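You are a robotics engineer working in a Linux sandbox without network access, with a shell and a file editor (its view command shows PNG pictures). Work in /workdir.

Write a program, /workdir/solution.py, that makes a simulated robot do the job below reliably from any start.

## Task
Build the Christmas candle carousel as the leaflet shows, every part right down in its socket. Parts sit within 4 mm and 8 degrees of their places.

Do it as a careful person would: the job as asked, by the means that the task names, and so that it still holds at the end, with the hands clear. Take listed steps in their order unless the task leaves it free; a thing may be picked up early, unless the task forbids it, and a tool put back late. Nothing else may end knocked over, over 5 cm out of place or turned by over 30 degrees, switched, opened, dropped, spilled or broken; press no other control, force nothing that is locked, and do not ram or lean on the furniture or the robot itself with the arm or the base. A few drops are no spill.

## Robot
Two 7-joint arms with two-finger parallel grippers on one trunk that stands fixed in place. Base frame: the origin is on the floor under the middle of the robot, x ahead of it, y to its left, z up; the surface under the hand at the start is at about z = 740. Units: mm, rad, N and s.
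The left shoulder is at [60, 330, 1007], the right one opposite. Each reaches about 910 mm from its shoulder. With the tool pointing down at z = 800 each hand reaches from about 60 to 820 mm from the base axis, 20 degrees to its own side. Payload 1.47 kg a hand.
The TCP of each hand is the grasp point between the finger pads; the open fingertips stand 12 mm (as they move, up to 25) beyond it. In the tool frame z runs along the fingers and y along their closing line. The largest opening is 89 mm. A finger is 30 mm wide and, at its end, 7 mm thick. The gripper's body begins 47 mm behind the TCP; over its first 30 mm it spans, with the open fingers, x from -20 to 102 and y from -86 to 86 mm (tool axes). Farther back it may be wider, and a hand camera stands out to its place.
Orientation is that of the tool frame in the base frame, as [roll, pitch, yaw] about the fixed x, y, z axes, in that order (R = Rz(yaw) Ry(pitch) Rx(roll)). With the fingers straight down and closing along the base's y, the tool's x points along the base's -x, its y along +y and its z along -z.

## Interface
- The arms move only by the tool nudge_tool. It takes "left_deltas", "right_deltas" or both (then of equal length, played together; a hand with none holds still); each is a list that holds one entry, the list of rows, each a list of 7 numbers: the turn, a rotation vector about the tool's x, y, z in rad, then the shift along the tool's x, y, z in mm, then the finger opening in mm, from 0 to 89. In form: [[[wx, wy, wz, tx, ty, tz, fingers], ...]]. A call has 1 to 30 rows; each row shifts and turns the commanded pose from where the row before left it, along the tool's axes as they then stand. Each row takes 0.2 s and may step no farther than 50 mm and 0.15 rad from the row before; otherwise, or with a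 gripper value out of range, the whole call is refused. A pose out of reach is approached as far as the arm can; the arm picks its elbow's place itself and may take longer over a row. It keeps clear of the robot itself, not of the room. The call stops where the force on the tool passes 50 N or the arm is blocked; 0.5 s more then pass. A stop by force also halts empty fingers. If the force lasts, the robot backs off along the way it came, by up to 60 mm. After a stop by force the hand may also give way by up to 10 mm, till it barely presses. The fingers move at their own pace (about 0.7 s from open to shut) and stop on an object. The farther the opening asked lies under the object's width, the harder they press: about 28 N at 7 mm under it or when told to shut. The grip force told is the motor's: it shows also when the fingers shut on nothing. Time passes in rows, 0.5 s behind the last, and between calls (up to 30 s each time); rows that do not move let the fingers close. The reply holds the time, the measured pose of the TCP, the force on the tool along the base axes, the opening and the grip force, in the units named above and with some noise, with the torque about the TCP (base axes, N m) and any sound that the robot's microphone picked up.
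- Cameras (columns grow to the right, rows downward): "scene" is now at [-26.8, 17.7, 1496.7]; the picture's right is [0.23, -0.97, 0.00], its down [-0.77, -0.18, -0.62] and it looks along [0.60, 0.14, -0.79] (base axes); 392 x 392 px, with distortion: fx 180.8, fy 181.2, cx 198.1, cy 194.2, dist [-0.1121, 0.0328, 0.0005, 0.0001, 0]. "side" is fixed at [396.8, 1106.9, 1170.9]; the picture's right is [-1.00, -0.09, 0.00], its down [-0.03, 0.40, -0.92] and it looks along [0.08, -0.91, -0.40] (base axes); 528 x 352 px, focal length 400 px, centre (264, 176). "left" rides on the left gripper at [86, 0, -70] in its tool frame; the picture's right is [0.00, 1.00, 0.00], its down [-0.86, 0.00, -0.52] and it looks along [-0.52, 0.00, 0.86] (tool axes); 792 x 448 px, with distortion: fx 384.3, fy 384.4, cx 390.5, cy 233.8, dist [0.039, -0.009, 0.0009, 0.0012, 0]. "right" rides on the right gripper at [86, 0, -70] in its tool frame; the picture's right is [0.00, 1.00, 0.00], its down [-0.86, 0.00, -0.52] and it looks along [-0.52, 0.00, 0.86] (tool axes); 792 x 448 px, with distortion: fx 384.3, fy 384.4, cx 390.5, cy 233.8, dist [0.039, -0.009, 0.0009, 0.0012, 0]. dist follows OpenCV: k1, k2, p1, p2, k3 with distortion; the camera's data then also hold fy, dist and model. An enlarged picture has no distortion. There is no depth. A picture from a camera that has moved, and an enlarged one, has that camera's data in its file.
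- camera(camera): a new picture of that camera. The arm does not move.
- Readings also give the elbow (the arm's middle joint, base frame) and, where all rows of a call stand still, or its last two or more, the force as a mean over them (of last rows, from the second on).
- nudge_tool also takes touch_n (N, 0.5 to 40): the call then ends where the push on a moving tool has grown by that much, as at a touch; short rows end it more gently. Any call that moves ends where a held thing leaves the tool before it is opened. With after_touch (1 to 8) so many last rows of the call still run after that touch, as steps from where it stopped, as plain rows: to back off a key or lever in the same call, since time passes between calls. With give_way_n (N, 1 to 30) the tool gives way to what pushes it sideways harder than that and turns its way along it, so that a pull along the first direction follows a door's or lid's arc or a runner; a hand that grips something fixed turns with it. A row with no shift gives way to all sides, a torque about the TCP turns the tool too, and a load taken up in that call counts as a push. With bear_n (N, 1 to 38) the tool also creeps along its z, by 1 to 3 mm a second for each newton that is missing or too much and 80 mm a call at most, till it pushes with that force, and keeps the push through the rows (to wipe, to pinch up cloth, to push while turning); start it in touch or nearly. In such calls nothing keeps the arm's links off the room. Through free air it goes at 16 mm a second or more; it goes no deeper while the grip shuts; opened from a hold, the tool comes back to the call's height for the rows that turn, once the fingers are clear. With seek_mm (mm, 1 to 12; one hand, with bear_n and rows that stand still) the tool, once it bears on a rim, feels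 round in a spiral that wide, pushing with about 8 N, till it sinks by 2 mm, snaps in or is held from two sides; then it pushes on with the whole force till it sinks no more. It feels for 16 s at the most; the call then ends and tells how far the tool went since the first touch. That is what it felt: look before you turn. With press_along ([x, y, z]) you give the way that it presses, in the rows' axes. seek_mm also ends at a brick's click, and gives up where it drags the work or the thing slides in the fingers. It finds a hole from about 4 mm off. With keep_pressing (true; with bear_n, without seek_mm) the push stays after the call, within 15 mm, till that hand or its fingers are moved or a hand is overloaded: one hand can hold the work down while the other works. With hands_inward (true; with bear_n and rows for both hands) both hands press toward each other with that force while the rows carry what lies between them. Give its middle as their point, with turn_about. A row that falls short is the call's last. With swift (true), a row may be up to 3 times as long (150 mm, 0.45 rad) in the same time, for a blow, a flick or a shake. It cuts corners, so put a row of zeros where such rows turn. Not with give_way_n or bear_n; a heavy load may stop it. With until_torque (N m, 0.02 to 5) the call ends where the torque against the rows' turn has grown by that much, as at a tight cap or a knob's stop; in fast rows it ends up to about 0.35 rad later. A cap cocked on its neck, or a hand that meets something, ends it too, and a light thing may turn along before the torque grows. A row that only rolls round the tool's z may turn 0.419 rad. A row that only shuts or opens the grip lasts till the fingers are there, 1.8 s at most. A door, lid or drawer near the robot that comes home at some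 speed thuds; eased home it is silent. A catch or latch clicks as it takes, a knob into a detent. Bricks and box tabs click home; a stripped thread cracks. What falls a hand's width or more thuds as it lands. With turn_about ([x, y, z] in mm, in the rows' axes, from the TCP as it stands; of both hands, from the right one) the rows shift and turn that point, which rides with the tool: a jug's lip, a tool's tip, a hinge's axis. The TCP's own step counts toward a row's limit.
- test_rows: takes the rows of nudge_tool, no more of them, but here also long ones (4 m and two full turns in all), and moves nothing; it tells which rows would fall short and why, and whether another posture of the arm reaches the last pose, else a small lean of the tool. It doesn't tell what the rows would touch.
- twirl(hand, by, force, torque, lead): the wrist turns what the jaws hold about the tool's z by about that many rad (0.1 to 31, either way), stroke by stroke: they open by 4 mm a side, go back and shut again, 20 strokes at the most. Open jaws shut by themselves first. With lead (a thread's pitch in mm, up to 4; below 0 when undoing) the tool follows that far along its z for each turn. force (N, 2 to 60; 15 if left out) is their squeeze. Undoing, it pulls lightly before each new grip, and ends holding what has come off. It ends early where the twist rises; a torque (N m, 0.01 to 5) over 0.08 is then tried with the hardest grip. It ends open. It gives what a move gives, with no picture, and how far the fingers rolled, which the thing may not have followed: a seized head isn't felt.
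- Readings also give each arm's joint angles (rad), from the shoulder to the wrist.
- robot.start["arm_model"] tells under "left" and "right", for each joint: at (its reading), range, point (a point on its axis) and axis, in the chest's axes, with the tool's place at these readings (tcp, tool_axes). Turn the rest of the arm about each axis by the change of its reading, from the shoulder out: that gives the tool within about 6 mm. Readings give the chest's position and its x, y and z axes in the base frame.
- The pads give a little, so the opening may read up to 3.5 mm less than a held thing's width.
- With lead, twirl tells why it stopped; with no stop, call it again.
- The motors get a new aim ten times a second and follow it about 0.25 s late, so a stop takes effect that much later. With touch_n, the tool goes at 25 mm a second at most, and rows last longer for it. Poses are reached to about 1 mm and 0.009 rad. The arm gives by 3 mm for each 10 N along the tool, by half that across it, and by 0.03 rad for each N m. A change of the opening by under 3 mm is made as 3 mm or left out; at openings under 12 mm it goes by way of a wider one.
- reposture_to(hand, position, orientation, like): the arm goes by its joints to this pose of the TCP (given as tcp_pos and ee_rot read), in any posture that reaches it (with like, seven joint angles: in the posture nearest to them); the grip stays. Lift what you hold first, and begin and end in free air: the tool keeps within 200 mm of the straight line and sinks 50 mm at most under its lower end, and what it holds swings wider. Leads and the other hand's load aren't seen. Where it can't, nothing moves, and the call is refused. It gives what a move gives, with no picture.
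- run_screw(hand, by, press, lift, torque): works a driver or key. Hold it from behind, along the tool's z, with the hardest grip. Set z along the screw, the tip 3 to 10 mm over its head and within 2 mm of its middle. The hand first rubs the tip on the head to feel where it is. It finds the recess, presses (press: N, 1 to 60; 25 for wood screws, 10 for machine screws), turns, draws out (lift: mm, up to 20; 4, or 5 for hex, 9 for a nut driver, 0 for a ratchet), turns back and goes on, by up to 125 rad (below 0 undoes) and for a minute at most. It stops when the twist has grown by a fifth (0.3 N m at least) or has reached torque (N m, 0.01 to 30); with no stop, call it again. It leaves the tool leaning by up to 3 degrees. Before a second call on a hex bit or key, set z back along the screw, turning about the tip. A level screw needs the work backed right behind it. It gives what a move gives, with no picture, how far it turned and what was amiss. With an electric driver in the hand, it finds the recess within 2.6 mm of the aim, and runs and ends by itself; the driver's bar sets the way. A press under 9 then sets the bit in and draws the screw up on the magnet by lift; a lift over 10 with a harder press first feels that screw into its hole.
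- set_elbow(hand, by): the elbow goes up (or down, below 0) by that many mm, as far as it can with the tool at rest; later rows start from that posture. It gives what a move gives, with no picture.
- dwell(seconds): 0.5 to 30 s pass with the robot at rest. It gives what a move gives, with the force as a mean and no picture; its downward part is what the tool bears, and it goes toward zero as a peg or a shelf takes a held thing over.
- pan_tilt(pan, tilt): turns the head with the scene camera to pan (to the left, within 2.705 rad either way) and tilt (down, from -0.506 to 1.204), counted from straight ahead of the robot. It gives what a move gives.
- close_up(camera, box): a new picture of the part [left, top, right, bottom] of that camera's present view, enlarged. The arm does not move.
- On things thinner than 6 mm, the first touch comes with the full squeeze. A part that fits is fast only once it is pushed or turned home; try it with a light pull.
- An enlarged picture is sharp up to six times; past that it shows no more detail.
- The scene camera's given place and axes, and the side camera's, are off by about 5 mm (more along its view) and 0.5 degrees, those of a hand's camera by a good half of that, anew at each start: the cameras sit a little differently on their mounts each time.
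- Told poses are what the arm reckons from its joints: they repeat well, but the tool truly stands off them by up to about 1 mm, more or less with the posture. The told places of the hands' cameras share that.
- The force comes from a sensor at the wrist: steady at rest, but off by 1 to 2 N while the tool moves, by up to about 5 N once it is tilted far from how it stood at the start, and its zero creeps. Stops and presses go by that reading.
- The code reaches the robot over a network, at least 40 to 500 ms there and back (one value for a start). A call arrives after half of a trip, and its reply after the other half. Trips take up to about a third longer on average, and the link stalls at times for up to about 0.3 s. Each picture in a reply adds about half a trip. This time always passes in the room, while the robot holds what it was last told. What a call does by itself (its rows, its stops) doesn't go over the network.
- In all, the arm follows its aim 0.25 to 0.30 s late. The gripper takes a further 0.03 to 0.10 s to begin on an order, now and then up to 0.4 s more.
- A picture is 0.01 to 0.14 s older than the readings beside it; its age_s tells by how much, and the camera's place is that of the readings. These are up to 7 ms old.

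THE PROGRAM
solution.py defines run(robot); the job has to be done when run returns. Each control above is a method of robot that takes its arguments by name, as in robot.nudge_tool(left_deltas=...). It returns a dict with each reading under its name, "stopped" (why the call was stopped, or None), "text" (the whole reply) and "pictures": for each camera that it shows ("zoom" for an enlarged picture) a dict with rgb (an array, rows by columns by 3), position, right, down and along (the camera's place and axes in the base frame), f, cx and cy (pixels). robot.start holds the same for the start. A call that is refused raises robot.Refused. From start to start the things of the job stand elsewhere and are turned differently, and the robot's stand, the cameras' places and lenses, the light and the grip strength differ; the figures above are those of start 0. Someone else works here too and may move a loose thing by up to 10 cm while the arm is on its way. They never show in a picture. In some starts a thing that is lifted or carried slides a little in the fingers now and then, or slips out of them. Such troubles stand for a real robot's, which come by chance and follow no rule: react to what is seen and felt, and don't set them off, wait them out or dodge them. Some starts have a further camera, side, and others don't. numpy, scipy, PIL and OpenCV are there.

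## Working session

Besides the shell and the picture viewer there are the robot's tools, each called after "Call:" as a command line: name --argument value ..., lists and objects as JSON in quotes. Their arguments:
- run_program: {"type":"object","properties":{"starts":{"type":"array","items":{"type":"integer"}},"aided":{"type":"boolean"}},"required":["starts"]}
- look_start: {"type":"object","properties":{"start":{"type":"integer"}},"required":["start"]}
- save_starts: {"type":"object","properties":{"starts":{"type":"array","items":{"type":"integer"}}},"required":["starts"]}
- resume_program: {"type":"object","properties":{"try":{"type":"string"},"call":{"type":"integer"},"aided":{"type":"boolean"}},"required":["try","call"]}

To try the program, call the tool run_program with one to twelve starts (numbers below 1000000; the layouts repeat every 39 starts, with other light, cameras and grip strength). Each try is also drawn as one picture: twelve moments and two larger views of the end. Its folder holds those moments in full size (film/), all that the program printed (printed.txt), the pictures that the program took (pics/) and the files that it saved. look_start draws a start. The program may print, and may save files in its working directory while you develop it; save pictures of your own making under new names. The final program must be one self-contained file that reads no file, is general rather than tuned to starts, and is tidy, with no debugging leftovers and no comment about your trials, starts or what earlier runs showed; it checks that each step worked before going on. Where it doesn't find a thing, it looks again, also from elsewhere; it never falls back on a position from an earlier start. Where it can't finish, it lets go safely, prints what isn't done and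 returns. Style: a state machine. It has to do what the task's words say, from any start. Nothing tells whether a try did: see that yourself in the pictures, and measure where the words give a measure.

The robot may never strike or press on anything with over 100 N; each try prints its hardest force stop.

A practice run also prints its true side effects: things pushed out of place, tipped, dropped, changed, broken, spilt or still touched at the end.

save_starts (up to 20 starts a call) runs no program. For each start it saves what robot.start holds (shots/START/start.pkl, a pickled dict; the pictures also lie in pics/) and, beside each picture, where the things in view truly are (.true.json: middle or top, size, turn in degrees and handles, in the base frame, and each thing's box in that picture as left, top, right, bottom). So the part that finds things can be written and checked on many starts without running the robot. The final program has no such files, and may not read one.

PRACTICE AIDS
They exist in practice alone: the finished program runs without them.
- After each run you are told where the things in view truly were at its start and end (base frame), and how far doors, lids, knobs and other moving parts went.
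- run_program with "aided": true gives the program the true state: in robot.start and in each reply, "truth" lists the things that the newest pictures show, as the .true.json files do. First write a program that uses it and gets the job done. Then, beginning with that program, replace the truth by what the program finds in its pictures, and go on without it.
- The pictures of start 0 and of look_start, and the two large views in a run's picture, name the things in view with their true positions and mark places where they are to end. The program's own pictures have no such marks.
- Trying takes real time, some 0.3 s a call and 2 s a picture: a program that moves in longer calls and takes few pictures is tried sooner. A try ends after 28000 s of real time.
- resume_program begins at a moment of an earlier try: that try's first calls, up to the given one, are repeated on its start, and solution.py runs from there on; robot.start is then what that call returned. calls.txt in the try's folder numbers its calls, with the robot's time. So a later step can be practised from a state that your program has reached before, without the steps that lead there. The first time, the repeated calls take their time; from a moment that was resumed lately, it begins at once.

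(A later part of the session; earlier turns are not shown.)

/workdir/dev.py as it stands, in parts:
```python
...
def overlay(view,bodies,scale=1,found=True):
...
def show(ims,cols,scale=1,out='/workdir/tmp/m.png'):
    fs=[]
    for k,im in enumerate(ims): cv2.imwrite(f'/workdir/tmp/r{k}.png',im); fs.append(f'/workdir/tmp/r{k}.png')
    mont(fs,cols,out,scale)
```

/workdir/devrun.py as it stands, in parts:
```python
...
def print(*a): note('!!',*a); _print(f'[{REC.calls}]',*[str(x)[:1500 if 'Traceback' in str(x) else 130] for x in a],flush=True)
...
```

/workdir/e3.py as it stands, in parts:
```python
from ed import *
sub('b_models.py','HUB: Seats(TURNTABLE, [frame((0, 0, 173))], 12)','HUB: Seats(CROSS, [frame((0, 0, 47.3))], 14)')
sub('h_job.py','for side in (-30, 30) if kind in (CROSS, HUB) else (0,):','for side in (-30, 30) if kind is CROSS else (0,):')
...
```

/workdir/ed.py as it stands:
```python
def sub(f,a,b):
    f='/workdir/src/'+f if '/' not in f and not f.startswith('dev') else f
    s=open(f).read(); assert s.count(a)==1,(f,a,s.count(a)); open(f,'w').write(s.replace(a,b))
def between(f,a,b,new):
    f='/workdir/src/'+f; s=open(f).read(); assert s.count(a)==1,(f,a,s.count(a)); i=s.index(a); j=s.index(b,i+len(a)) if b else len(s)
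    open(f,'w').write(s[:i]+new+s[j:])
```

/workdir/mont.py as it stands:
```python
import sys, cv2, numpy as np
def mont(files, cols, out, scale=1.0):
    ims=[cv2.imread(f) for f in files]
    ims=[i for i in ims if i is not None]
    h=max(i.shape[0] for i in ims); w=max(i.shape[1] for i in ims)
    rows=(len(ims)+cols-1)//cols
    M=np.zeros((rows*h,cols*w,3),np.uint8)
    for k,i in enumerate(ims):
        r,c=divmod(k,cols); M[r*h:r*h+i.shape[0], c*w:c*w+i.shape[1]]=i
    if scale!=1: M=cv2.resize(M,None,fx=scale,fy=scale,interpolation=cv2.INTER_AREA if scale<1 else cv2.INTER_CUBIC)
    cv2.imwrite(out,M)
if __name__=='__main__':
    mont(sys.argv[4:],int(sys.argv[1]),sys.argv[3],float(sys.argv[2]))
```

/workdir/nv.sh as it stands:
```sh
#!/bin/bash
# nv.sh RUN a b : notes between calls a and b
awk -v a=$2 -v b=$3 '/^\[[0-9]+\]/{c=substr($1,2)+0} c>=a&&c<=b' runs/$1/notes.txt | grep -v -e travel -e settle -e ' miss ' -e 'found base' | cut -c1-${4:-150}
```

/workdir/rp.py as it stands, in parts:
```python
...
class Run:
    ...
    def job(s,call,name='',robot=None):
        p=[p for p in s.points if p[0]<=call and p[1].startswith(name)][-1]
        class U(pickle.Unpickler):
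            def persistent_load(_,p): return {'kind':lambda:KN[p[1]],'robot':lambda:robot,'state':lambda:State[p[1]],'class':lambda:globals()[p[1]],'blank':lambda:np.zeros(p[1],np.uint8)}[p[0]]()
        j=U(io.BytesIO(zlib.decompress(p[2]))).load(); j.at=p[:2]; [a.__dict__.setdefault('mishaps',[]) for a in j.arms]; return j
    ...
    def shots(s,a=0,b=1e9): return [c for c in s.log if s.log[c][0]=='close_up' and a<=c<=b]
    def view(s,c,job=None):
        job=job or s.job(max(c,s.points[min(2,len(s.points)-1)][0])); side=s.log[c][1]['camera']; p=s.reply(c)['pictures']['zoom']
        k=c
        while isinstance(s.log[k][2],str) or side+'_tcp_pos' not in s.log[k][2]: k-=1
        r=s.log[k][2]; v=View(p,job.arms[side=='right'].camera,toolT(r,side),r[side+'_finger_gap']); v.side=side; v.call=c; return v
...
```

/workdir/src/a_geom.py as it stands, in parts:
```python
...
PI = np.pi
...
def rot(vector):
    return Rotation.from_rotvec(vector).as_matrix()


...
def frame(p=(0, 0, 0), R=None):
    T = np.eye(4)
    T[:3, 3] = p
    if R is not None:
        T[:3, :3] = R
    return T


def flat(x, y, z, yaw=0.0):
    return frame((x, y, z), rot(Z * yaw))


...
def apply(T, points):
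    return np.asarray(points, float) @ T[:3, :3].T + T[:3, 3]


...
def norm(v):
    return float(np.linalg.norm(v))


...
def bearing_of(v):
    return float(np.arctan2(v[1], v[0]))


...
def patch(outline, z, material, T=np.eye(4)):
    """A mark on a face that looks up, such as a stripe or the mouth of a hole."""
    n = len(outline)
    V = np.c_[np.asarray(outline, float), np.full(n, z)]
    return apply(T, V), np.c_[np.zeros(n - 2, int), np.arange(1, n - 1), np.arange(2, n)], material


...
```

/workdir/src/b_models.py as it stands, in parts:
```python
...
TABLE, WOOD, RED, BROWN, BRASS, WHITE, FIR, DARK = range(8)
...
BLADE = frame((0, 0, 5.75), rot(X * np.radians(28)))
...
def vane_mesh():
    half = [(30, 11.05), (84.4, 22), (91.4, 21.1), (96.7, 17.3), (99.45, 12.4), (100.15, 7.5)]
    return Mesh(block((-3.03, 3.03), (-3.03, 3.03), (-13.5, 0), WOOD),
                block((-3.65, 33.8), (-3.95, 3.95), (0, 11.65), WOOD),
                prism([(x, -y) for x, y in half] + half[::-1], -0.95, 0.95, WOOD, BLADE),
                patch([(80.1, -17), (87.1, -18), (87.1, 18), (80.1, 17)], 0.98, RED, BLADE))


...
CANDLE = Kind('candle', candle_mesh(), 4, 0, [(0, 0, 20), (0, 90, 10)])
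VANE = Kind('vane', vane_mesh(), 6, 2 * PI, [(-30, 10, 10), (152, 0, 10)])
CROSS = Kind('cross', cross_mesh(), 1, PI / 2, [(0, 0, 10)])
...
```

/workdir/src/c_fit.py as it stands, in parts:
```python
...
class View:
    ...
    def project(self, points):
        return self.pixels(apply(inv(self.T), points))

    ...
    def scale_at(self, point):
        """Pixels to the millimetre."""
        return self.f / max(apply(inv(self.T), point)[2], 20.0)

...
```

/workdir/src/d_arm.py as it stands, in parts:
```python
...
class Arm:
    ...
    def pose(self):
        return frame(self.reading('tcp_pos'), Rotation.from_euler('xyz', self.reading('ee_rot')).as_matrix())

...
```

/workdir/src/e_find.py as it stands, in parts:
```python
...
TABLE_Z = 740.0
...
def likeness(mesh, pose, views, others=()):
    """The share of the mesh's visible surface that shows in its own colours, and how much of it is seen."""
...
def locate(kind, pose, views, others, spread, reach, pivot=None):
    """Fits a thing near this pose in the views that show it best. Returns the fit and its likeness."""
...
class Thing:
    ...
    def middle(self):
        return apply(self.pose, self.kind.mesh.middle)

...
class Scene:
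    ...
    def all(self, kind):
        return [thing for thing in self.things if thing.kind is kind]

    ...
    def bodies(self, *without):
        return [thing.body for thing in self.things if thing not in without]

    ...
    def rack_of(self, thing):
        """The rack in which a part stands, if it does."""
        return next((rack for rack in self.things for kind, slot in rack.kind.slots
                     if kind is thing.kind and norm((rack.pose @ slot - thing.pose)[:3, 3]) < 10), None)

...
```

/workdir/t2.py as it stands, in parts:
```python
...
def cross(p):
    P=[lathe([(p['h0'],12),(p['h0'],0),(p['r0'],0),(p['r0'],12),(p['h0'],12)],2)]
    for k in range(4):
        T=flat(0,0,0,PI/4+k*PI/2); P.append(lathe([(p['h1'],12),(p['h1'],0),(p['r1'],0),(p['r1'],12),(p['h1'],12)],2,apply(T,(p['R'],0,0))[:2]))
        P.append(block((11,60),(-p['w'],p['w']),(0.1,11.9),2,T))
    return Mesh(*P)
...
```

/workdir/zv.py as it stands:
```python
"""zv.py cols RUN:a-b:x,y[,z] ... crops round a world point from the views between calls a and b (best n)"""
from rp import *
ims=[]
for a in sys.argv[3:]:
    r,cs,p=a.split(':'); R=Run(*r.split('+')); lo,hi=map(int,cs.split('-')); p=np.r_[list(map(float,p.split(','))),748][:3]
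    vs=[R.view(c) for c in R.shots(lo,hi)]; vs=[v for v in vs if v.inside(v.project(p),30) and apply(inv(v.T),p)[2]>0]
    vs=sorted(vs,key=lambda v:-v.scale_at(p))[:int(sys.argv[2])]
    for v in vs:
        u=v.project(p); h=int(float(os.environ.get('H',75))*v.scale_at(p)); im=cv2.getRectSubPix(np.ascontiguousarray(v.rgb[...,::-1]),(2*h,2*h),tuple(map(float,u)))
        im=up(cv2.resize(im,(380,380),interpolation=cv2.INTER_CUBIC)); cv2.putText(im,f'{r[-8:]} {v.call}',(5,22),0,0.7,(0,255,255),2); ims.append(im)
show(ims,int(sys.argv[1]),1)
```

```bash
cd /workdir && for r in 48 59 74 41 63 54; do echo == $r; grep -n '!!' runs/025_start$r/notes.txt | cut -c1-140 | head -24; done; ./nv.sh 025_start48 0 60 600 | grep -e scene -e weak
```

```text
== 48
524:!! CHOOSE: no hand can take a vane to its seat
541:!! CHOOSE: no hand can take a vane to its seat
559:!! CHOOSE: no hand can take a vane to its seat
579:!! CHOOSE: no hand can take a vane to its seat
596:!! CHOOSE: no hand can take a vane to its seat
614:!! CHOOSE: no hand can take a vane to its seat
633:!! CHOOSE: no hand can take a vane to its seat
651:!! CHOOSE: no hand can take a vane to its seat
670:!! CHOOSE: no hand can take a vane to its seat
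674:!! Not done, still to be built in: 1 x vane
== 59
442:!! INSERT: the vane does not find its seat
573:!! PICK: the vane at [520, 104, 746] is not where it was
603:!! PICK: the vane is not to be seen in the hand
649:!! CHOOSE: no hand can take a vane to its seat
665:!! CHOOSE: no hand can take a vane to its seat
682:!! CHOOSE: no hand can take a vane to its seat
703:!! CHOOSE: no hand can take a vane to its seat
721:!! CHOOSE: no hand can take a vane to its seat
740:!! CHOOSE: no hand can take a vane to its seat
760:!! CHOOSE: no hand can take a vane to its seat
780:!! CHOOSE: no hand can take a vane to its seat
799:!! CHOOSE: no hand can take a vane to its seat
803:!! Not done, still to be built in: 1 x vane
== 74
393:!! PICK: the vane at [636, -60, 748] is not where it was
487:!! RELEASE: the vane at [548, 58, 952] is not where it was
555:!! PICK: the fingers did not shut on the vane at [763, -266, 747]
579:!! PICK: the fingers did not shut on the vane at [583, -260, 747]
682:!! CHOOSE: no hand can take a vane to its seat
698:!! CHOOSE: no hand can take a vane to its seat
717:!! CHOOSE: no hand can take a vane to its seat
736:!! CHOOSE: no hand can take a vane to its seat
754:!! CHOOSE: no hand can take a vane to its seat
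772:!! CHOOSE: no hand can take a vane to its seat
792:!! CHOOSE: no hand can take a vane to its seat
812:!! CHOOSE: no hand can take a vane to its seat
832:!! CHOOSE: no hand can take a post to its seat
836:!! Not done, still to be built in: 1 x post, 1 x vane
== 41
478:!! PICK: the vane at [417, -423, 746] is not where it was
521:!! RELEASE: the vane at [445, 35, 954] is not where it was
546:!! PICK: the vane at [381, 5, 747] is not where it was
568:!! CHOOSE: no hand can take a vane to its seat
594:!! PICK: the vane at [390, 12, 746] is not where it was
661:!! PICK: the vane at [380, 4, 746] is not where it was
681:!! CHOOSE: no hand can take a vane to its seat
707:!! PICK: the vane at [381, 2, 745] is not where it was
733:!! PICK: the vane at [380, 3, 745] is not where it was
737:!! Not done, still to be built in: 2 x vane
== 63
497:!! CARRY: the vane has slipped from the right hand
538:!! RELEASE: the vane at [368, 128, 951] is not where it was
562:!! PICK: the fingers did not shut on the vane at [697, -75, 746]
613:!! PICK: the fingers did not shut on the vane at [701, -76, 746]
629:!! CHOOSE: no hand can take a post to its seat
654:!! PICK: the fingers did not shut on the vane at [705, -80, 746]
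680:!! PICK: the fingers did not shut on the vane at [709, -79, 745]
707:!! PICK: the fingers did not shut on the vane at [712, -80, 746]
733:!! PICK: the fingers did not shut on the vane at [718, -82, 745]
737:!! Not done, still to be built in: 2 x vane
== 54
479:!! PICK: the fingers did not shut on the vane at [834, -245, 746]
547:!! PICK: the fingers did not shut on the vane at [566, -91, 747]
580:!! RELEASE: the vane at [581, -308, 759] is not where it was
631:!! PICK: the fingers did not shut on the vane at [568, -91, 747]
658:!! PICK: the fingers did not shut on the vane at [576, -87, 746]
683:!! PICK: the fingers did not shut on the vane at [578, -86, 746]
710:!! PICK: the fingers did not shut on the vane at [582, -85, 746]
739:!! PICK: the fingers did not shut on the vane at [581, -86, 746]
765:!! PICK: the fingers did not shut on the vane at [580, -86, 747]
792:!! PICK: the fingers did not shut on the vane at [582, -86, 746]
819:!! PICK: the fingers did not shut on the vane at [585, -86, 746]
847:!! PICK: the fingers did not shut on the vane at [584, -87, 746]
851:!! Not done, still to be built in: 1 x vane
   weak post at [593, 408, 815] 1.57
   scene leaflet at [744, 217, 870]; base at [479, 195, 761]; turntable at [743, 517, 830]; cross at [428, 521, 745]; post rack at [570, 431, 751]; vane rack at [534, -95, 751]; post at [595, 500, 816]; post at [594, 454, 816]; post at [592, 363, 815]; post at [593, 408, 815]; candle at [546, 408, 785]; candle at [546, 453, 785]; candle at [548, 498, 786]; candle at [544, 363, 784]; stand at [370, 388, 752]; hub at [372, -95, 750]; vane at [526, -29, 763]; vane at [417, 13, 746]; vane at [685, -52, 747]; vane at [331, -232, 747]; vane at [455, -256, 746]; vane at [634, -247, 750]; tree at [306
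```

```bash
cd /workdir && python zv.py 3 3 025_start48:0-60:634,-247 025_start48:578-700:634,-247 && ls runs/025_start48 && cat runs/025_start48/printed.txt | head -30
```

```text
calls.txt
film
film.png
log.pkl
notes.txt
pics
printed.txt
solution.py
[578] CHOOSE: no hand can take a vane to its seat
[607] CHOOSE: no hand can take a vane to its seat
[636] CHOOSE: no hand can take a vane to its seat
[665] CHOOSE: no hand can take a vane to its seat
[692] CHOOSE: no hand can take a vane to its seat
[722] CHOOSE: no hand can take a vane to its seat
[751] CHOOSE: no hand can take a vane to its seat
[778] CHOOSE: no hand can take a vane to its seat
[808] CHOOSE: no hand can take a vane to its seat
[809] Not done, still to be built in: 1 x vane
```

View /workdir/tmp/m.png

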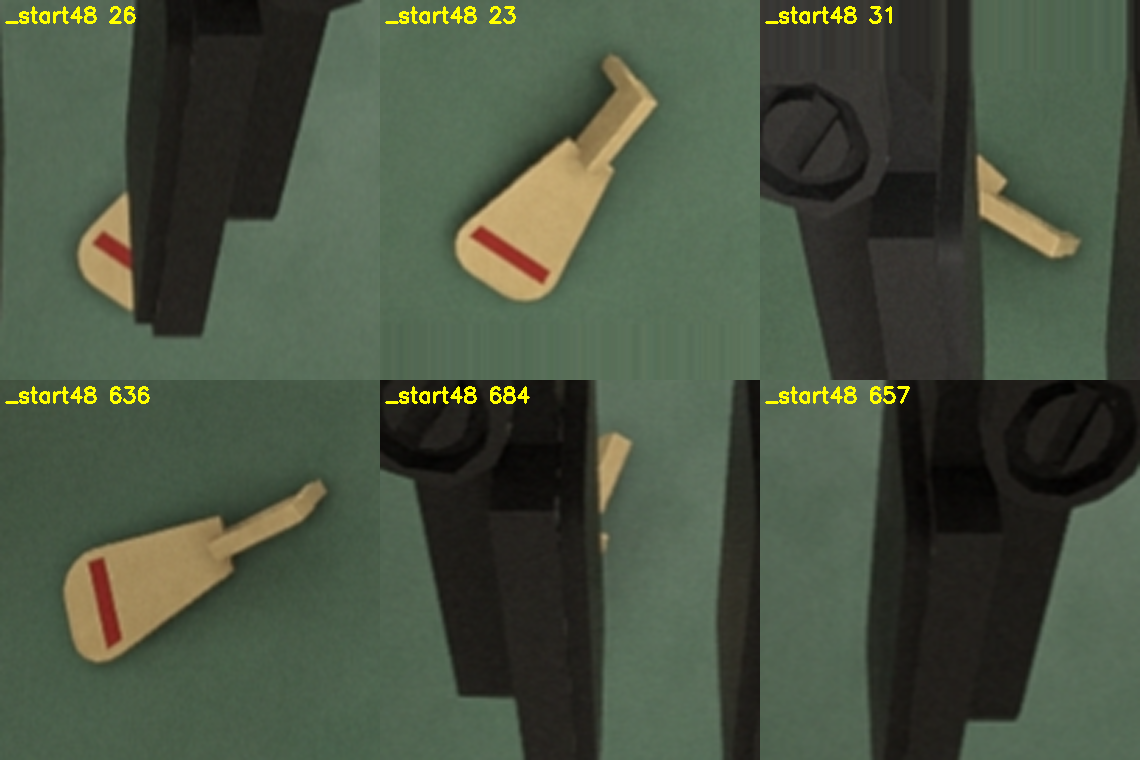

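```bash
cd /workdir && cat dev.py && cat t31.py && cat > e9.py <<'E'
from ed import *
sub('b_models.py',"""                patch([(80.1, -17), (87.1, -18), (87.1, 18), (80.1, 17)], 0.98, RED, BLADE))""",
"""                *[patch(stripe, 0.98, RED, BLADE @ frame(R=rot(X * side))) for side in (0, PI)])""")
sub('b_models.py',"""(99.45, 12.4), (100.15, 7.5)]
""","""(99.45, 12.4), (100.15, 7.5)]
    stripe = [(80.1, -17), (87.1, -18), (87.1, 18), (80.1, 17)]
""")
E
python e9.py && cat > t33.py <<'E'
from dev import *
from scipy.spatial import ConvexHull
m=VANE.mesh
# centre of mass
vol=0;c=0
for V,F in [(m.V,m.F[m.material==WOOD])]:
    a,b,d=(V[F[:,k]] for k in range(3)); v=np.einsum('ij,ij->i',a,np.cross(b,d))/6; com=((a+b+d)/4*v[:,None]).sum(0)/v.sum()
print(com,v.sum())
h=ConvexHull(m.V)
for s,e in zip(h.simplices,h.equations):
    n=e[:3]; p=com-(n@com+e[3])*n; A=m.V[s]
    w=np.linalg.lstsq(np.vstack([A.T,np.ones(3)]),np.r_[p,1],rcond=None)[0]
    if w.min()>-0.02:
        up=-n; print('roll',np.degrees(np.arctan2(up[1],up[2])).round(1),'pitch',np.degrees(-np.arcsin(up[0])).round(1),'h',-(n@com+e[3]).round(1),w.round(2),A.round(0).tolist())
E
python t33.py
```

```text
import glob,pickle,json,sys,os
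for _f in sorted(glob.glob('/workdir/src/*.py')):
    if os.path.basename(_f)[0] in os.environ.get('SRC','abcdefghijklmnopqrstuvwxyz'):
        exec(compile(open(_f).read(),_f,'exec'))
DBG=int(os.environ.get('DBG',0))
def note(*a):
    if DBG: print(*a)
from mont import mont
np.set_printoptions(precision=2,suppress=True,linewidth=200)
def camT(c):
    R=np.array([c['right'],c['down'],c['along']],float).T; u,_,v=np.linalg.svd(R)
    return frame(c['position'],u@v)
def toolT(st,h): return frame(st[h+'_tcp_pos'],Rotation.from_euler('xyz',st[h+'_ee_rot']).as_matrix())
def overlay(view,bodies,scale=1,found=True):
    im=cv2.resize(view.rgb[...,::-1],None,fx=scale,fy=scale,interpolation=cv2.INTER_CUBIC)
    for k,(m,T) in enumerate(bodies):
        _,_,p,d=contour(view,m,T,[b for j,b in enumerate(bodies) if j!=k],count=700)
        if not len(p): continue
        uv=view.project(apply(T,p))
        for u in uv: 
            x,y=np.round((u+.5)*scale-.5).astype(int); im[y,x]=(255,255,0)
    return im
def show(ims,cols,scale=1,out='/workdir/tmp/m.png'):
    fs=[]
    for k,im in enumerate(ims): cv2.imwrite(f'/workdir/tmp/r{k}.png',im); fs.append(f'/workdir/tmp/r{k}.png')
    mont(fs,cols,out,scale)
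from rp import *
import time
for run in sys.argv[1:]:
    R=Run(run); c=[p[0] for p in R.points if p[1]=='CHOOSE'][0]; job=R.job(c)
    views=[R.view(k,job) for k in R.shots(0,c)]
    old=job.scene; sc=Scene(); sc.table=old.table; t=time.time(); sc.search(views)
    print(run,len(views),round(time.time()-t),[k.name for k in sc.missing()], 'tilt',np.degrees(np.arccos(sc.one(TURNTABLE).pose[2,2])).round(1))
    for p in better_base_poses(sc,job.arms)[:1]: print('  base',sc.one(BASE).pose[:2,3],'->',p[:2,3], [round(float(d[0])) for d in distances(job.arms,p[None,:2,3])])
[42.61 -0.    5.05] 8500.09485
roll -85.7 pitch -9.5 h 11.9 [0.26 0.24 0.5 ] [[-3.0, 3.0, -14.0], [-4.0, 4.0, 0.0], [84.0, 20.0, 15.0]]
roll -29.4 pitch 10.0 h 10.5 [0.57 0.35 0.08] [[3.0, 3.0, -14.0], [100.0, 7.0, 8.0], [99.0, 11.0, 11.0]]
roll -28.0 pitch 10.2 h 10.5 [ 0.57  0.43 -0.01] [[3.0, 3.0, -14.0], [100.0, 7.0, 8.0], [100.0, -6.0, 1.0]]
roll 152.0 pitch 5.3 h 6.8 [0.09 0.86 0.05] [[100.0, 6.0, 10.0], [34.0, -4.0, 12.0], [100.0, -7.0, 3.0]]
roll 180.0 pitch -90.0 h 46.3 [0.5  0.43 0.07] [[-4.0, 4.0, 0.0], [-4.0, -4.0, 12.0], [-4.0, -4.0, 0.0]]
roll 62.0 pitch 81.9 h 58.0 [0.18 0.03 0.79] [[99.0, -11.0, 1.0], [99.0, -11.0, -1.0], [100.0, -6.0, 1.0]]
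roll 0.0 pitch 90.0 h 57.5 [0.18 0.3  0.52] [[100.0, 6.0, 10.0], [100.0, 7.0, 8.0], [100.0, -6.0, 1.0]]
roll -118.0 pitch 81.9 h 58.1 [0.18 0.75 0.08] [[100.0, 6.0, 10.0], [100.0, 7.0, 8.0], [99.0, 11.0, 11.0]]
```

```bash
cd /workdir && cat > e10.py <<'E'
from ed import *
sub('b_models.py',"[(-30, 10, 10), (152, 0, 10)]","[(-29.4, 10, 12), (152, 5.3, 6)]")
E
python e10.py; cat > t34.py <<'E'
from rp import *
def rests_at(kind,pose):
    mid=apply(pose,(65,0,5.75)); yaw=bearing_of(pose[:3,0])
    return [flat(*mid[:2],TABLE_Z,yaw)@frame(-apply(r,(65,0,5.75))*[1,1,0])@r for r,_ in kind.rests]
for run in sys.argv[1:]:
    R=Run(run); c=[p[0] for p in R.points if p[1]=='CHOOSE'][0]; job=R.job(c)
    views=[R.view(k,job) for k in R.shots(0,c)]; sc=job.scene
    for t in sc.all(VANE):
        if sc.rack_of(t): continue
        out=[]
        for T in rests_at(VANE,t.pose):
            fit,al=locate(VANE,T,views,sc.bodies(t),(0.02,0.01,0.2,8,8,0.4),6)
            e=Rotation.from_matrix(fit.pose[:3,:3]).as_euler('xyz',degrees=True)
            out.append(f'{fit.share:.2f} {al:.2f} n{fit.points} r{e[0]:.0f} p{e[1]:.1f} low{apply(fit.pose,VANE.mesh.V)[:,2].min()-740:.1f}')
        print(run[-2:],t,'up' if t.pose[2,2]>0 else 'DOWN','|',' | '.join(out))
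E
(python t34.py 025_start48 025_start74 025_start41 > tmp/a.txt &  python t34.py 025_start59 025_start63 025_start54 > tmp/b.txt; wait); cat tmp/a.txt tmp/b.txt
```

```text
48 vane at [417, 13, 746] up | 0.99 0.93 n490 r-30 p9.9 low-0.3 | 0.81 0.89 n506 r152 p5.3 low0.2
48 vane at [685, -52, 747] up | 0.98 0.93 n457 r-29 p10.1 low0.0 | 0.78 0.91 n472 r151 p4.8 low0.4
48 vane at [331, -232, 747] up | 0.94 0.92 n452 r-29 p9.9 low0.2 | 0.80 0.86 n467 r152 p5.9 low-0.2
48 vane at [455, -256, 746] up | 0.95 0.92 n407 r-30 p10.2 low-0.4 | 0.83 0.88 n431 r152 p5.5 low-0.0
48 vane at [634, -247, 750] DOWN | 0.98 0.90 n269 r-29 p10.2 low-0.2 | 0.87 0.86 n277 r152 p5.4 low-0.1
74 vane at [762, -267, 746] up | 0.99 0.92 n306 r-29 p9.8 low-0.2 | 0.86 0.88 n320 r152 p5.1 low0.2
74 vane at [636, -60, 748] up | 0.98 0.93 n446 r-30 p10.3 low0.4 | 0.68 0.86 n472 r152 p5.1 low0.2
74 vane at [582, -261, 746] up | 0.96 0.92 n466 r-29 p10.0 low-0.2 | 0.85 0.88 n497 r152 p5.2 low0.4
74 vane at [802, 76, 748] up | 0.97 0.92 n463 r-29 p9.7 low0.6 | 0.81 0.90 n499 r152 p5.1 low0.2
74 vane at [620, -387, 747] up | 0.93 0.94 n405 r-29 p9.6 low-0.5 | 0.77 0.91 n426 r152 p5.4 low0.1
74 vane at [908, -180, 748] up | 0.86 0.90 n437 r-29 p10.5 low-0.4 | 0.66 0.87 n458 r152 p5.6 low-0.3
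41 vane at [552, -191, 746] up | 0.98 0.92 n492 r-30 p9.9 low-0.3 | 0.78 0.88 n533 r152 p4.9 low0.3
41 vane at [452, -317, 746] up | 0.98 0.92 n459 r-30 p10.0 low-0.3 | 0.90 0.90 n480 r152 p6.1 low-0.5
41 vane at [723, -379, 746] up | 0.98 0.93 n295 r-29 p9.8 low-0.4 | 0.87 0.89 n298 r152 p5.6 low-0.1
41 vane at [557, -454, 745] up | 0.94 0.93 n461 r-30 p10.0 low-0.3 | 0.87 0.90 n470 r151 p5.6 low-0.2
41 vane at [417, -423, 746] up | 0.91 0.93 n487 r-30 p9.8 low-0.6 | 0.79 0.90 n510 r151 p5.4 low-0.1
59 vane at [561, -296, 746] up | 0.98 0.93 n466 r-30 p10.0 low-0.4 | 0.85 0.89 n500 r152 p5.4 low0.2
59 vane at [519, -109, 746] up | 0.98 0.93 n474 r-29 p9.9 low-0.5 | 0.81 0.89 n507 r152 p5.3 low0.3
59 vane at [777, -186, 745] up | 0.92 0.93 n435 r-30 p9.4 low-0.9 | 0.87 0.93 n449 r152 p5.1 low0.2
59 vane at [799, 37, 747] up | 0.95 0.93 n481 r-30 p9.8 low-0.1 | 0.71 0.88 n465 r151 p4.5 low0.4
59 vane at [653, 22, 747] up | 0.95 0.92 n466 r-29 p10.1 low-0.1 | 0.69 0.87 n483 r151 p5.8 low-0.3
59 vane at [915, -168, 745] up | 0.91 0.91 n440 r-29 p10.1 low-0.3 | 0.93 0.91 n479 r152 p5.9 low-0.3
63 vane at [697, -75, 745] up | 0.98 0.94 n411 r-29 p9.7 low-1.1 | 0.85 0.91 n434 r152 p6.4 low-0.7
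63 vane at [568, -401, 744] up | 0.97 0.92 n488 r-30 p10.3 low-1.0 | 0.89 0.88 n507 r151 p6.4 low-1.2
63 vane at [766, -236, 745] up | 0.98 0.93 n435 r-30 p10.3 low-0.8 | 0.84 0.90 n435 r152 p6.1 low-0.5
54 vane at [609, -284, 746] up | 0.98 0.93 n456 r-30 p9.8 low-0.3 | 0.83 0.90 n420 r152 p5.2 low0.1
54 vane at [833, -245, 746] up | 0.96 0.93 n479 r-29 p9.8 low-0.3 | 0.80 0.89 n468 r152 p5.3 low0.3
54 vane at [566, -92, 747] up | 0.96 0.93 n527 r-29 p9.8 low0.1 | 0.80 0.88 n510 r152 p5.1 low0.1
54 vane at [895, -110, 746] up | 0.95 0.92 n410 r-30 p9.9 low-0.2 | 0.66 0.84 n440 r152 p5.0 low0.1
```

```bash
cd /workdir && cat > t35.py <<'E'
from rp import *
def rests_at(kind,pose):
    mid=apply(pose,(65,0,5.75)); yaw=bearing_of(pose[:3,0])
    return [flat(*mid[:2],TABLE_Z,yaw)@frame(-apply(r,(65,0,5.75))*[1,1,0])@r for r,_ in kind.rests]
ims=[]
for a in sys.argv[1:]:
    run,cs,p=a.split(':'); R=Run(run); lo,hi=map(int,cs.split('-')); p=np.array(list(map(float,p.split(','))))
    job=R.job(min(q[0] for q in R.points if q[0]>=hi)); sc=job.scene; views=[R.view(k,job) for k in R.shots(lo,hi)]
    t=min(sc.all(VANE),key=lambda t:norm(t.middle[:2]-p)); fits=[]
    for T in rests_at(VANE,t.pose):
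        fit,al=locate(VANE,T,views,sc.bodies(t),(0.02,0.01,0.2,8,8,0.4),6); fits.append(fit.pose); print(run,t,round(fit.share,2),round(al,2),fit.points)
    c=apply(fits[0],(25,0,0))
    vs=sorted(views,key=lambda v:-likeness(VANE.mesh,fits[0],[v],sc.bodies(t))[1]*v.scale_at(c))[:1]
    for v in vs:
        for T in [None]+fits:
            s=6; im=overlay(v,[(VANE.mesh,T)] if T is not None else [],s); u=(v.project(c)+.5)*s; h=int(45*v.scale_at(c)*s)
            if T is not None:
                m=cv2.dilate((im==(255,255,0)).all(2).astype(np.uint8),np.ones((4,4)))>0; im[m]=(255,0,0)
            im=up(cv2.resize(cv2.getRectSubPix(im,(2*h,2*h),tuple(map(float,u))),(400,400),interpolation=cv2.INTER_AREA)); cv2.putText(im,f'{run[-2:]} {v.call}',(5,22),0,0.7,(0,255,255),2); ims.append(im)
show(ims,3,1)
E
./nv.sh 025_start74 400 500 420 | grep -e '^\[' -e '!!' -e plan -e 'hold'  -e 'found vane' | head -30; ./nv.sh 025_start74 400 500 900 | grep scene | sed 's/.*stand/stand/' | head -3; ./nv.sh 025_start41 500 600 900 | grep -e scene -e '!!' | sed 's/.*stand/stand/' | head; ./nv.sh 025_start59 600 700 900 | grep -e scene -e '!!'| sed 's/.*stand/stand/' | head -6
```

```text
[401] INSERT t=752 real=1134
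   hold [ 0.15  0.01 -0.12] [ 0.  0. -0.] 0.97 0.97 0.99 307
[412] RELEASE t=768 real=1168
[415] CHOOSE t=771 real=1175
[415] PICK t=771 real=1177
   plan hub at [500, -374, 750] right  lean 10 cost 1.3
   hold [-0.55  0.08 -0.73] [-0.3  0.6  0.2] 0.99 0.99 0.98 872
[429] CARRY t=797 real=1198
[432] INSERT t=804 real=1206
   hold [0.01 0.   0.01] [-0.  0. -0.] 0.98 0.99 0.97 872
[437] RELEASE t=813 real=1226
[440] CHOOSE t=816 real=1235
[440] PICK t=816 real=1237
   plan vane at [636, -60, 748] right  lean 10 cost 2.6
   found vane at [636, -60, 748] [-1.07 -6.94 -0.01] [-0.2 -0.  -2.7] z 755.23 0.25 0.0 412
!! PICK: the vane at [636, -60, 748] is not where it was
[448] RECOVER t=832 real=1252
[450] SURVEY t=837 real=1255
[478] CHOOSE t=890 real=1354
[478] PICK t=890 real=1359
   plan vane at [620, -387, 747] right  lean -20 cost 4.4
   found vane at [620, -387, 747] [1.15 0.79 0.18] [0.2 0.3 0.1] z 753.94 0.85 1.0 252
   hold [-0.26  0.32  1.72] [-0.9 -0.1 -0. ] 0.93 0.98 0.9 667
[490] CARRY t=939 real=1391
[492] INSERT t=945 real=1398
   hold [ 0.05 -0.26 -0.17] [0.4 0.  0.1] 0.93 0.96 0.93 672
stand at [522, 290, 752]; hub at [593, 112, 940]*; vane at [763, -267, 746]; vane at [582, -261, 747]; vane at [804, 76, 746]; vane at [620, -387, 747]; vane at [909, -180, 746]; tree at [622, 125, 819]*; tree at [588, 82, 819]*; tree at [569, 132, 820]*; vane at [556, -54, 743];
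!! PICK: the vane at [417, -423, 746] is not where it was
stand at [420, 190, 752]; hub at [509, 12, 940]*; vane at [456, -33, 947]*; vane at [575, -13, 948]*; vane at [452, -317, 746]; vane at [497, 80, 957]*; vane at [521, -58, 945]*; tree at [539, 18, 821]*; tree at [498, -16, 818]*; tree at [489, 37, 816]*; vane at [410, -518, 743];
!! RELEASE: the vane at [445, 35, 954] is not where it was
stand at [420, 191, 753]; hub at [509, 12, 939]*; vane at [456, -33, 946]*; vane at [574, -13, 949]*; vane at [452, -317, 745]; vane at [497, 79, 957]*; vane at [521, -57, 945]*; tree at [540, 19, 820]*; tree at [498, -16, 818]*; tree at [488, 38, 818]*; vane at [381, 5, 747];
!! PICK: the vane at [520, 104, 746] is not where it was
stand at [537, 420, 752]; vane at [522, 34, 747];
```

```bash
cd /workdir && python t35.py 025_start48:0-35:634,-247 025_start74:450-478:556,-54 025_start41:548-580:410,-518 2>&1 | tail; ./nv.sh 025_start41 520 600 200 | grep -e '^\[' -e '!!' -e plan | head -20
```

```text
025_start48 vane at [634, -247, 750] 0.98 0.9 269
025_start48 vane at [634, -247, 750] 0.87 0.86 277
025_start74 vane at [556, -54, 743] 0.78 0.86 499
025_start74 vane at [556, -54, 743] 0.98 0.93 503
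025_start41 vane at [452, -317, 746] 0.88 0.92 705
025_start41 vane at [452, -317, 746] 0.62 0.87 731
[521] CHOOSE t=852 real=1392
[521] PICK t=852 real=1393
   plan vane at [417, -423, 746] right  lean 0 cost 3.9
!! PICK: the vane at [417, -423, 746] is not where it was
[528] RECOVER t=861 real=1401
[530] SURVEY t=866 real=1404
[557] CHOOSE t=909 real=1494
[557] PICK t=909 real=1495
   plan vane at [410, -518, 743] right  lean 0 cost 4.6
[571] CARRY t=959 real=1530
[574] INSERT t=966 real=1539
[579] RELEASE t=973 real=1551
!! RELEASE: the vane at [445, 35, 954] is not where it was
[582] RECOVER t=976 real=1560
[584] SURVEY t=981 real=1563
```

```bash
cd /workdir && python t35.py 025_start48:0-35:634,-247 025_start74:450-478:556,-54 025_start41:530-557:410,-518 2>&1 | tail
```

```text
025_start48 vane at [634, -247, 750] 0.98 0.9 269
025_start48 vane at [634, -247, 750] 0.87 0.86 277
025_start74 vane at [556, -54, 743] 0.78 0.86 499
025_start74 vane at [556, -54, 743] 0.98 0.93 503
025_start41 vane at [410, -518, 743] 0.82 0.9 251
025_start41 vane at [410, -518, 743] 0.97 0.93 324
```

View /workdir/tmp/m.png

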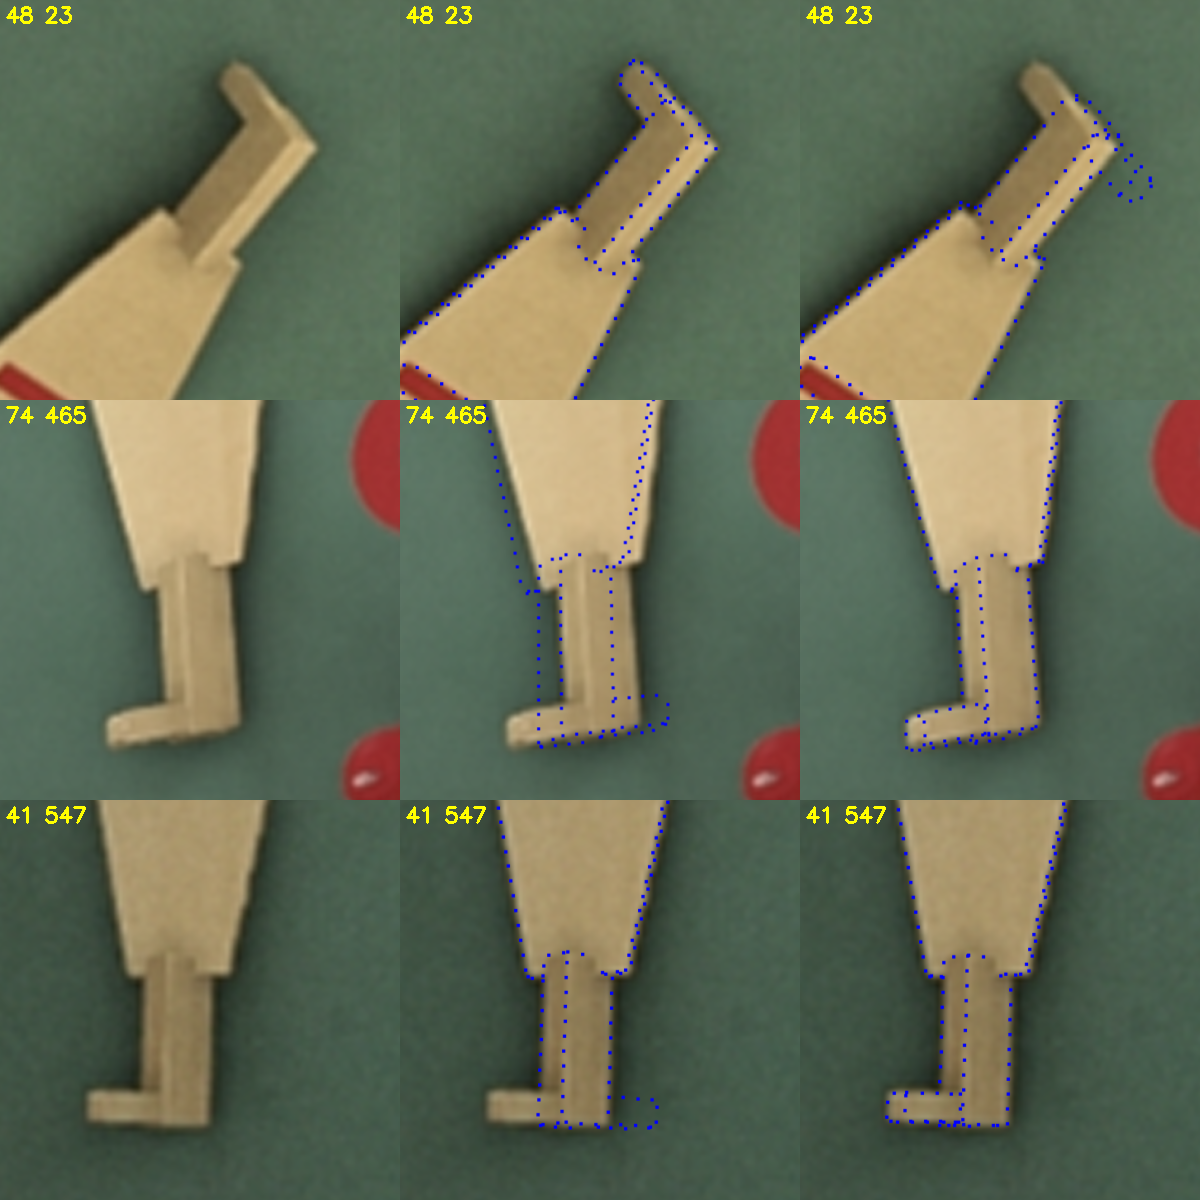

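```bash
cd /workdir && for r in runs/025_*; do awk -v r=${r#runs/025_start} '/^\[[0-9]+\]/{c=$1; s=$2} /plan /{p=$2" "$(NF-2)} /slid\?/{l=$0; getline; print r,c,s,p,"|",l,"|",$0}' $r/notes.txt; done | sed 's/  */ /g' | awk '{split($0,a,"|"); split(a[2],b," "); d=(b[4]+b[5])-(b[2]+b[3]); if (d>0.12) print}' | cut -c1-170; grep -c 'slid?' runs/025_*/notes.txt | tr '\n' ' '
```

```text
41 [104] PICK tree -20 | slid? 0.6 0.56 0.91 0.91 [-0.1 -0.1 1.5] | hold [-0.43 0.58 -1.92] [-1.1 0.6 0.6] 0.91 0.91 0.9 423
41 [416] PICK vane 10 | slid? 0.81 0.7 0.93 0.86 [ 0. -0. -1.3] | hold [-1.11 0.1 1.49] [-0.5 -1.8 0.3] 0.93 0.86 1.0 83
41 [728] PICK vane 20 | slid? 0.62 0.52 0.86 0.83 [ 0.1 -0.1 0.3] | hold [ 1.29 -0. -0.33] [-0.1 2.7 -0.3] 0.86 0.83 0.95 78
47 [237] PICK tree 60 | slid? 0.7 0.64 0.77 0.8 [-0.5 0.9 -4. ] | hold [ 0.54 0.43 -0.93] [-0.6 -0.4 -0.5] 0.7 0.64 0.7 323
47 [257] INSERT tree 60 | slid? 0.73 0.69 0.83 0.8 [-0.3 0.2 6.7] | hold [-0.33 0.32 -0.19] [-0.1 -0.7 -0.5] 0.73 0.69 0.71 322
47 [257] INSERT tree 60 | slid? 0.66 0.64 0.83 0.8 [-2.7 0.6 -0.9] | hold [-0.82 1.39 0.19] [-0.1 5. 0.8] 0.83 0.8 0.33 304
48 [134] PICK post 0 | slid? 0.68 0.57 0.88 0.84 [-0.4 -1.6 -2.8] | hold [-1.11 0.47 3.79] [-0.2 0.6 0.6] 0.88 0.84 0.97 448
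48 [160] PICK post -10 | slid? 0.66 0.53 0.83 0.84 [-1.4 -1.8 -2.7] | hold [-0.59 0.54 2.88] [-0.3 0.4 0.2] 0.83 0.84 0.91 434
48 [189] PICK post 0 | slid? 0.76 0.66 0.87 0.84 [-0.6 -2.2 -2.5] | hold [-0.62 0.22 2.11] [-0.1 0.1 0.2] 0.87 0.84 0.98 446
48 [269] PICK candle -10 | slid? 0.77 0.68 0.94 0.95 [-0.3 -0.8 -1.9] | hold [-2.07 -0.48 2.76] [ 0.7 -1.3 0.1] 0.94 0.95 0.95 301
48 [302] PICK candle -20 | slid? 0.64 0.72 0.94 0.95 [ 0. -2.7 -2.4] | hold [-3.59 -0.26 4.02] [ 0.3 -1. -0.3] 0.94 0.95 0.99 290
48 [328] PICK candle -10 | slid? 0.57 0.5 0.92 0.9 [-2.1 -0.5 -2.5] | hold [-3.09 0.13 3.86] [ 0. -0.5 0.4] 0.92 0.9 0.99 301
48 [411] PICK vane 10 | slid? 0.82 0.72 0.88 0.8 [ 0. -0.6 -0.3] | hold [-0.91 0.03 1.22] [ 0. -0.3 0. ] 0.82 0.72 0.84 74
48 [465] PICK vane 30 | slid? 0.64 0.63 0.76 0.7 [ 0.8 1. -1.2] | hold [ 0.64 -0.08 -0.03] [ 0.1 0.6 -0. ] 0.64 0.63 1.0 53
48 [485] INSERT vane 30 | slid? 0.7 0.71 0.92 0.88 [-0.1 -0.2 -2.3] | hold [-1.7 0.16 1.64] [-0.3 -1.8 -0.1] 0.92 0.88 1.0 50
48 [526] PICK vane 0 | slid? 0.47 0.37 0.53 0.53 [-2.6 0. 16.1] | hold [-0.41 -0.44 -0.11] [-0.1 -0.7 0.6] 0.47 0.37 0.89 152
54 [388] INSERT candle -10 | slid? 0.71 0.37 0.93 0.94 [-0. -0.3 -1.8] | hold [-0.55 -0.21 1.51] [ 0.3 -0.9 0.5] 0.93 0.94 0.99 306
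54 [454] PICK vane 10 | slid? 0.78 0.67 0.77 0.9 [ 0.8 2.5 -22.5] | hold [-0.57 0.08 -0.19] [-0.3 0.7 0. ] 0.78 0.67 0.95 85
54 [516] PICK vane 0 | slid? 0.75 0.6 0.84 0.75 [-0. 0.1 0.6] | hold [-0.02 0.09 -1.21] [-0.1 1.5 1.4] 0.84 0.75 0.84 107
54 [694] PICK vane -30 | slid? 0.22 0.31 0.43 0.54 [-3.8 5.2 9.2] | hold [ -0.88 3.78 -13.75] [ 0. 19.7 -0.1] 0.43 0.54 0.82 192
56 [444] INSERT vane 20 | slid? 0.79 0.74 0.96 0.91 [ 0.2 0.1 -1.5] | hold [-1.39 0.03 1.78] [ 0.1 -3.2 -0.6] 0.96 0.91 0.97 70
56 [488] PICK vane 30 | slid? 0.61 0.59 0.77 0.83 [ 0. -0.1 1.7] | hold [ 2. -0.13 -1.15] [ 0.5 4.2 -0.4] 0.77 0.83 0.94 66
56 [512] INSERT vane 30 | slid? 0.63 0.74 0.74 0.85 [0.2 0.2 0.9] | hold [ 1.97 0.39 -1.62] [-0.5 2.7 0.3] 0.74 0.85 1.0 69
56 [512] INSERT vane 30 | slid? 0.53 0.56 0.61 0.62 [-0.7 0.8 5.8] | hold [ 0.27 -0.4 -0.54] [ 0.7 -0. -0.2] 0.53 0.56 0.93 70
56 [512] INSERT vane 30 | slid? 0.47 0.44 0.66 0.78 [ 1.8 1.6 -9. ] | hold [-6.34 0.68 10.49] [ -0.2 -13.8 0.3] 0.66 0.78 1.0 53
58 [191] PICK post -10 | slid? 0.75 0.61 0.86 0.81 [ 1.1 -1.6 -1.4] | hold [1.58 0.69 1.63] [-0.4 1.6 0. ] 0.86 0.81 0.99 433
58 [479] INSERT vane 20 | slid? 0.8 0.72 0.98 0.95 [1. 0.5 0.4] | hold [0.23 0.06 0.37] [-0. -1.8 -0.2] 0.98 0.95 0.86 66
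58 [533] INSERT vane 30 | slid? 0.78 0.73 0.96 0.85 [0.1 2.2 2. ] | hold [ 0.44 -0.05 0.13] [-0.1 -6.8 0.1] 0.96 0.85 1.0 23
59 [454] PICK vane 30 | slid? 0.74 0.73 1.0 0.89 [ 1.3 1.8 -3.8] | hold [-4.23 -0.03 3.67] [ 0.1 -7.8 -0. ] 1.0 0.89 0.76 25
59 [469] INSERT vane 30 | slid? 0.68 0.61 0.84 0.77 [-0.2 0. 2.2] | hold [ 0.8 -0.01 -2.08] [ 0.1 0. -0.1] 0.84 0.77 0.97 37
59 [469] INSERT vane 30 | slid? 0.76 0.7 0.85 0.9 [-0.1 0.8 5.3] | hold [-0.34 -0.05 -0.02] [ 0.1 -0.2 -0.2] 0.76 0.7 1.0 37
59 [469] INSERT vane 30 | slid? 0.5 0.44 0.83 0.79 [0.5 1.9 4.3] | hold [ 3.57 -0.07 -4.65] [0.1 7. 0.3] 0.83 0.79 1.0 54
59 [530] INSERT vane 30 | slid? 0.57 0.56 0.94 0.86 [ 1. -1. -4.8] | hold [0.28 0.07 4.33] [-0.2 8.6 0.1] 0.94 0.86 0.93 48
59 [717] PICK vane -10 | slid? 0.14 0.14 0.24 0.18 [-3.1 0.7 -0.9] | hold [ 0.13 -0.28 0.65] [ 0.4 -0.9 -0.1] 0.14 0.14 0.7 262
63 [471] PICK vane 10 | slid? 0.85 0.7 0.84 0.9 [ -0.8 4.1 -18.4] | hold [-0.58 0.15 0.24] [-0.2 0.4 0.3] 0.85 0.7 1.0 78
70 [487] PICK vane 10 | slid? 0.83 0.73 0.95 0.89 [ 0. -0.7 -0.3] | hold [-0.62 -0.07 1.07] [ 0.2 -1.6 -0.4] 0.95 0.89 0.96 81
74 [529] INSERT vane -20 | slid? 0.83 0.71 0.89 0.81 [ 0.6 -0.2 -0.3] | hold [ 0.45 0.15 -0.01] [0.4 0.1 0.4] 0.83 0.71 0.58 198
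74 [747] PICK vane 20 | slid? 0.79 0.61 0.88 0.83 [ 0.3 -0.1 2.7] | hold [ 0.74 -0.11 -2.37] [ 2.6 2.3 -0.1] 0.88 0.83 1.0 172
runs/025_start41/notes.txt:11 runs/025_start45/notes.txt:6 runs/025_start47/notes.txt:5 runs/025_start48/notes.txt:13 runs/025_start54/notes.txt:11 runs/025_start56/notes.txt:12 runs/025_start58/notes.txt:7 runs/025_start59/notes.txt:9 runs/025_start63/notes.txt:6 runs/025_start70/notes.txt:4 runs/025_start74/notes.txt:8 runs/025_start76/notes.txt:3 
```

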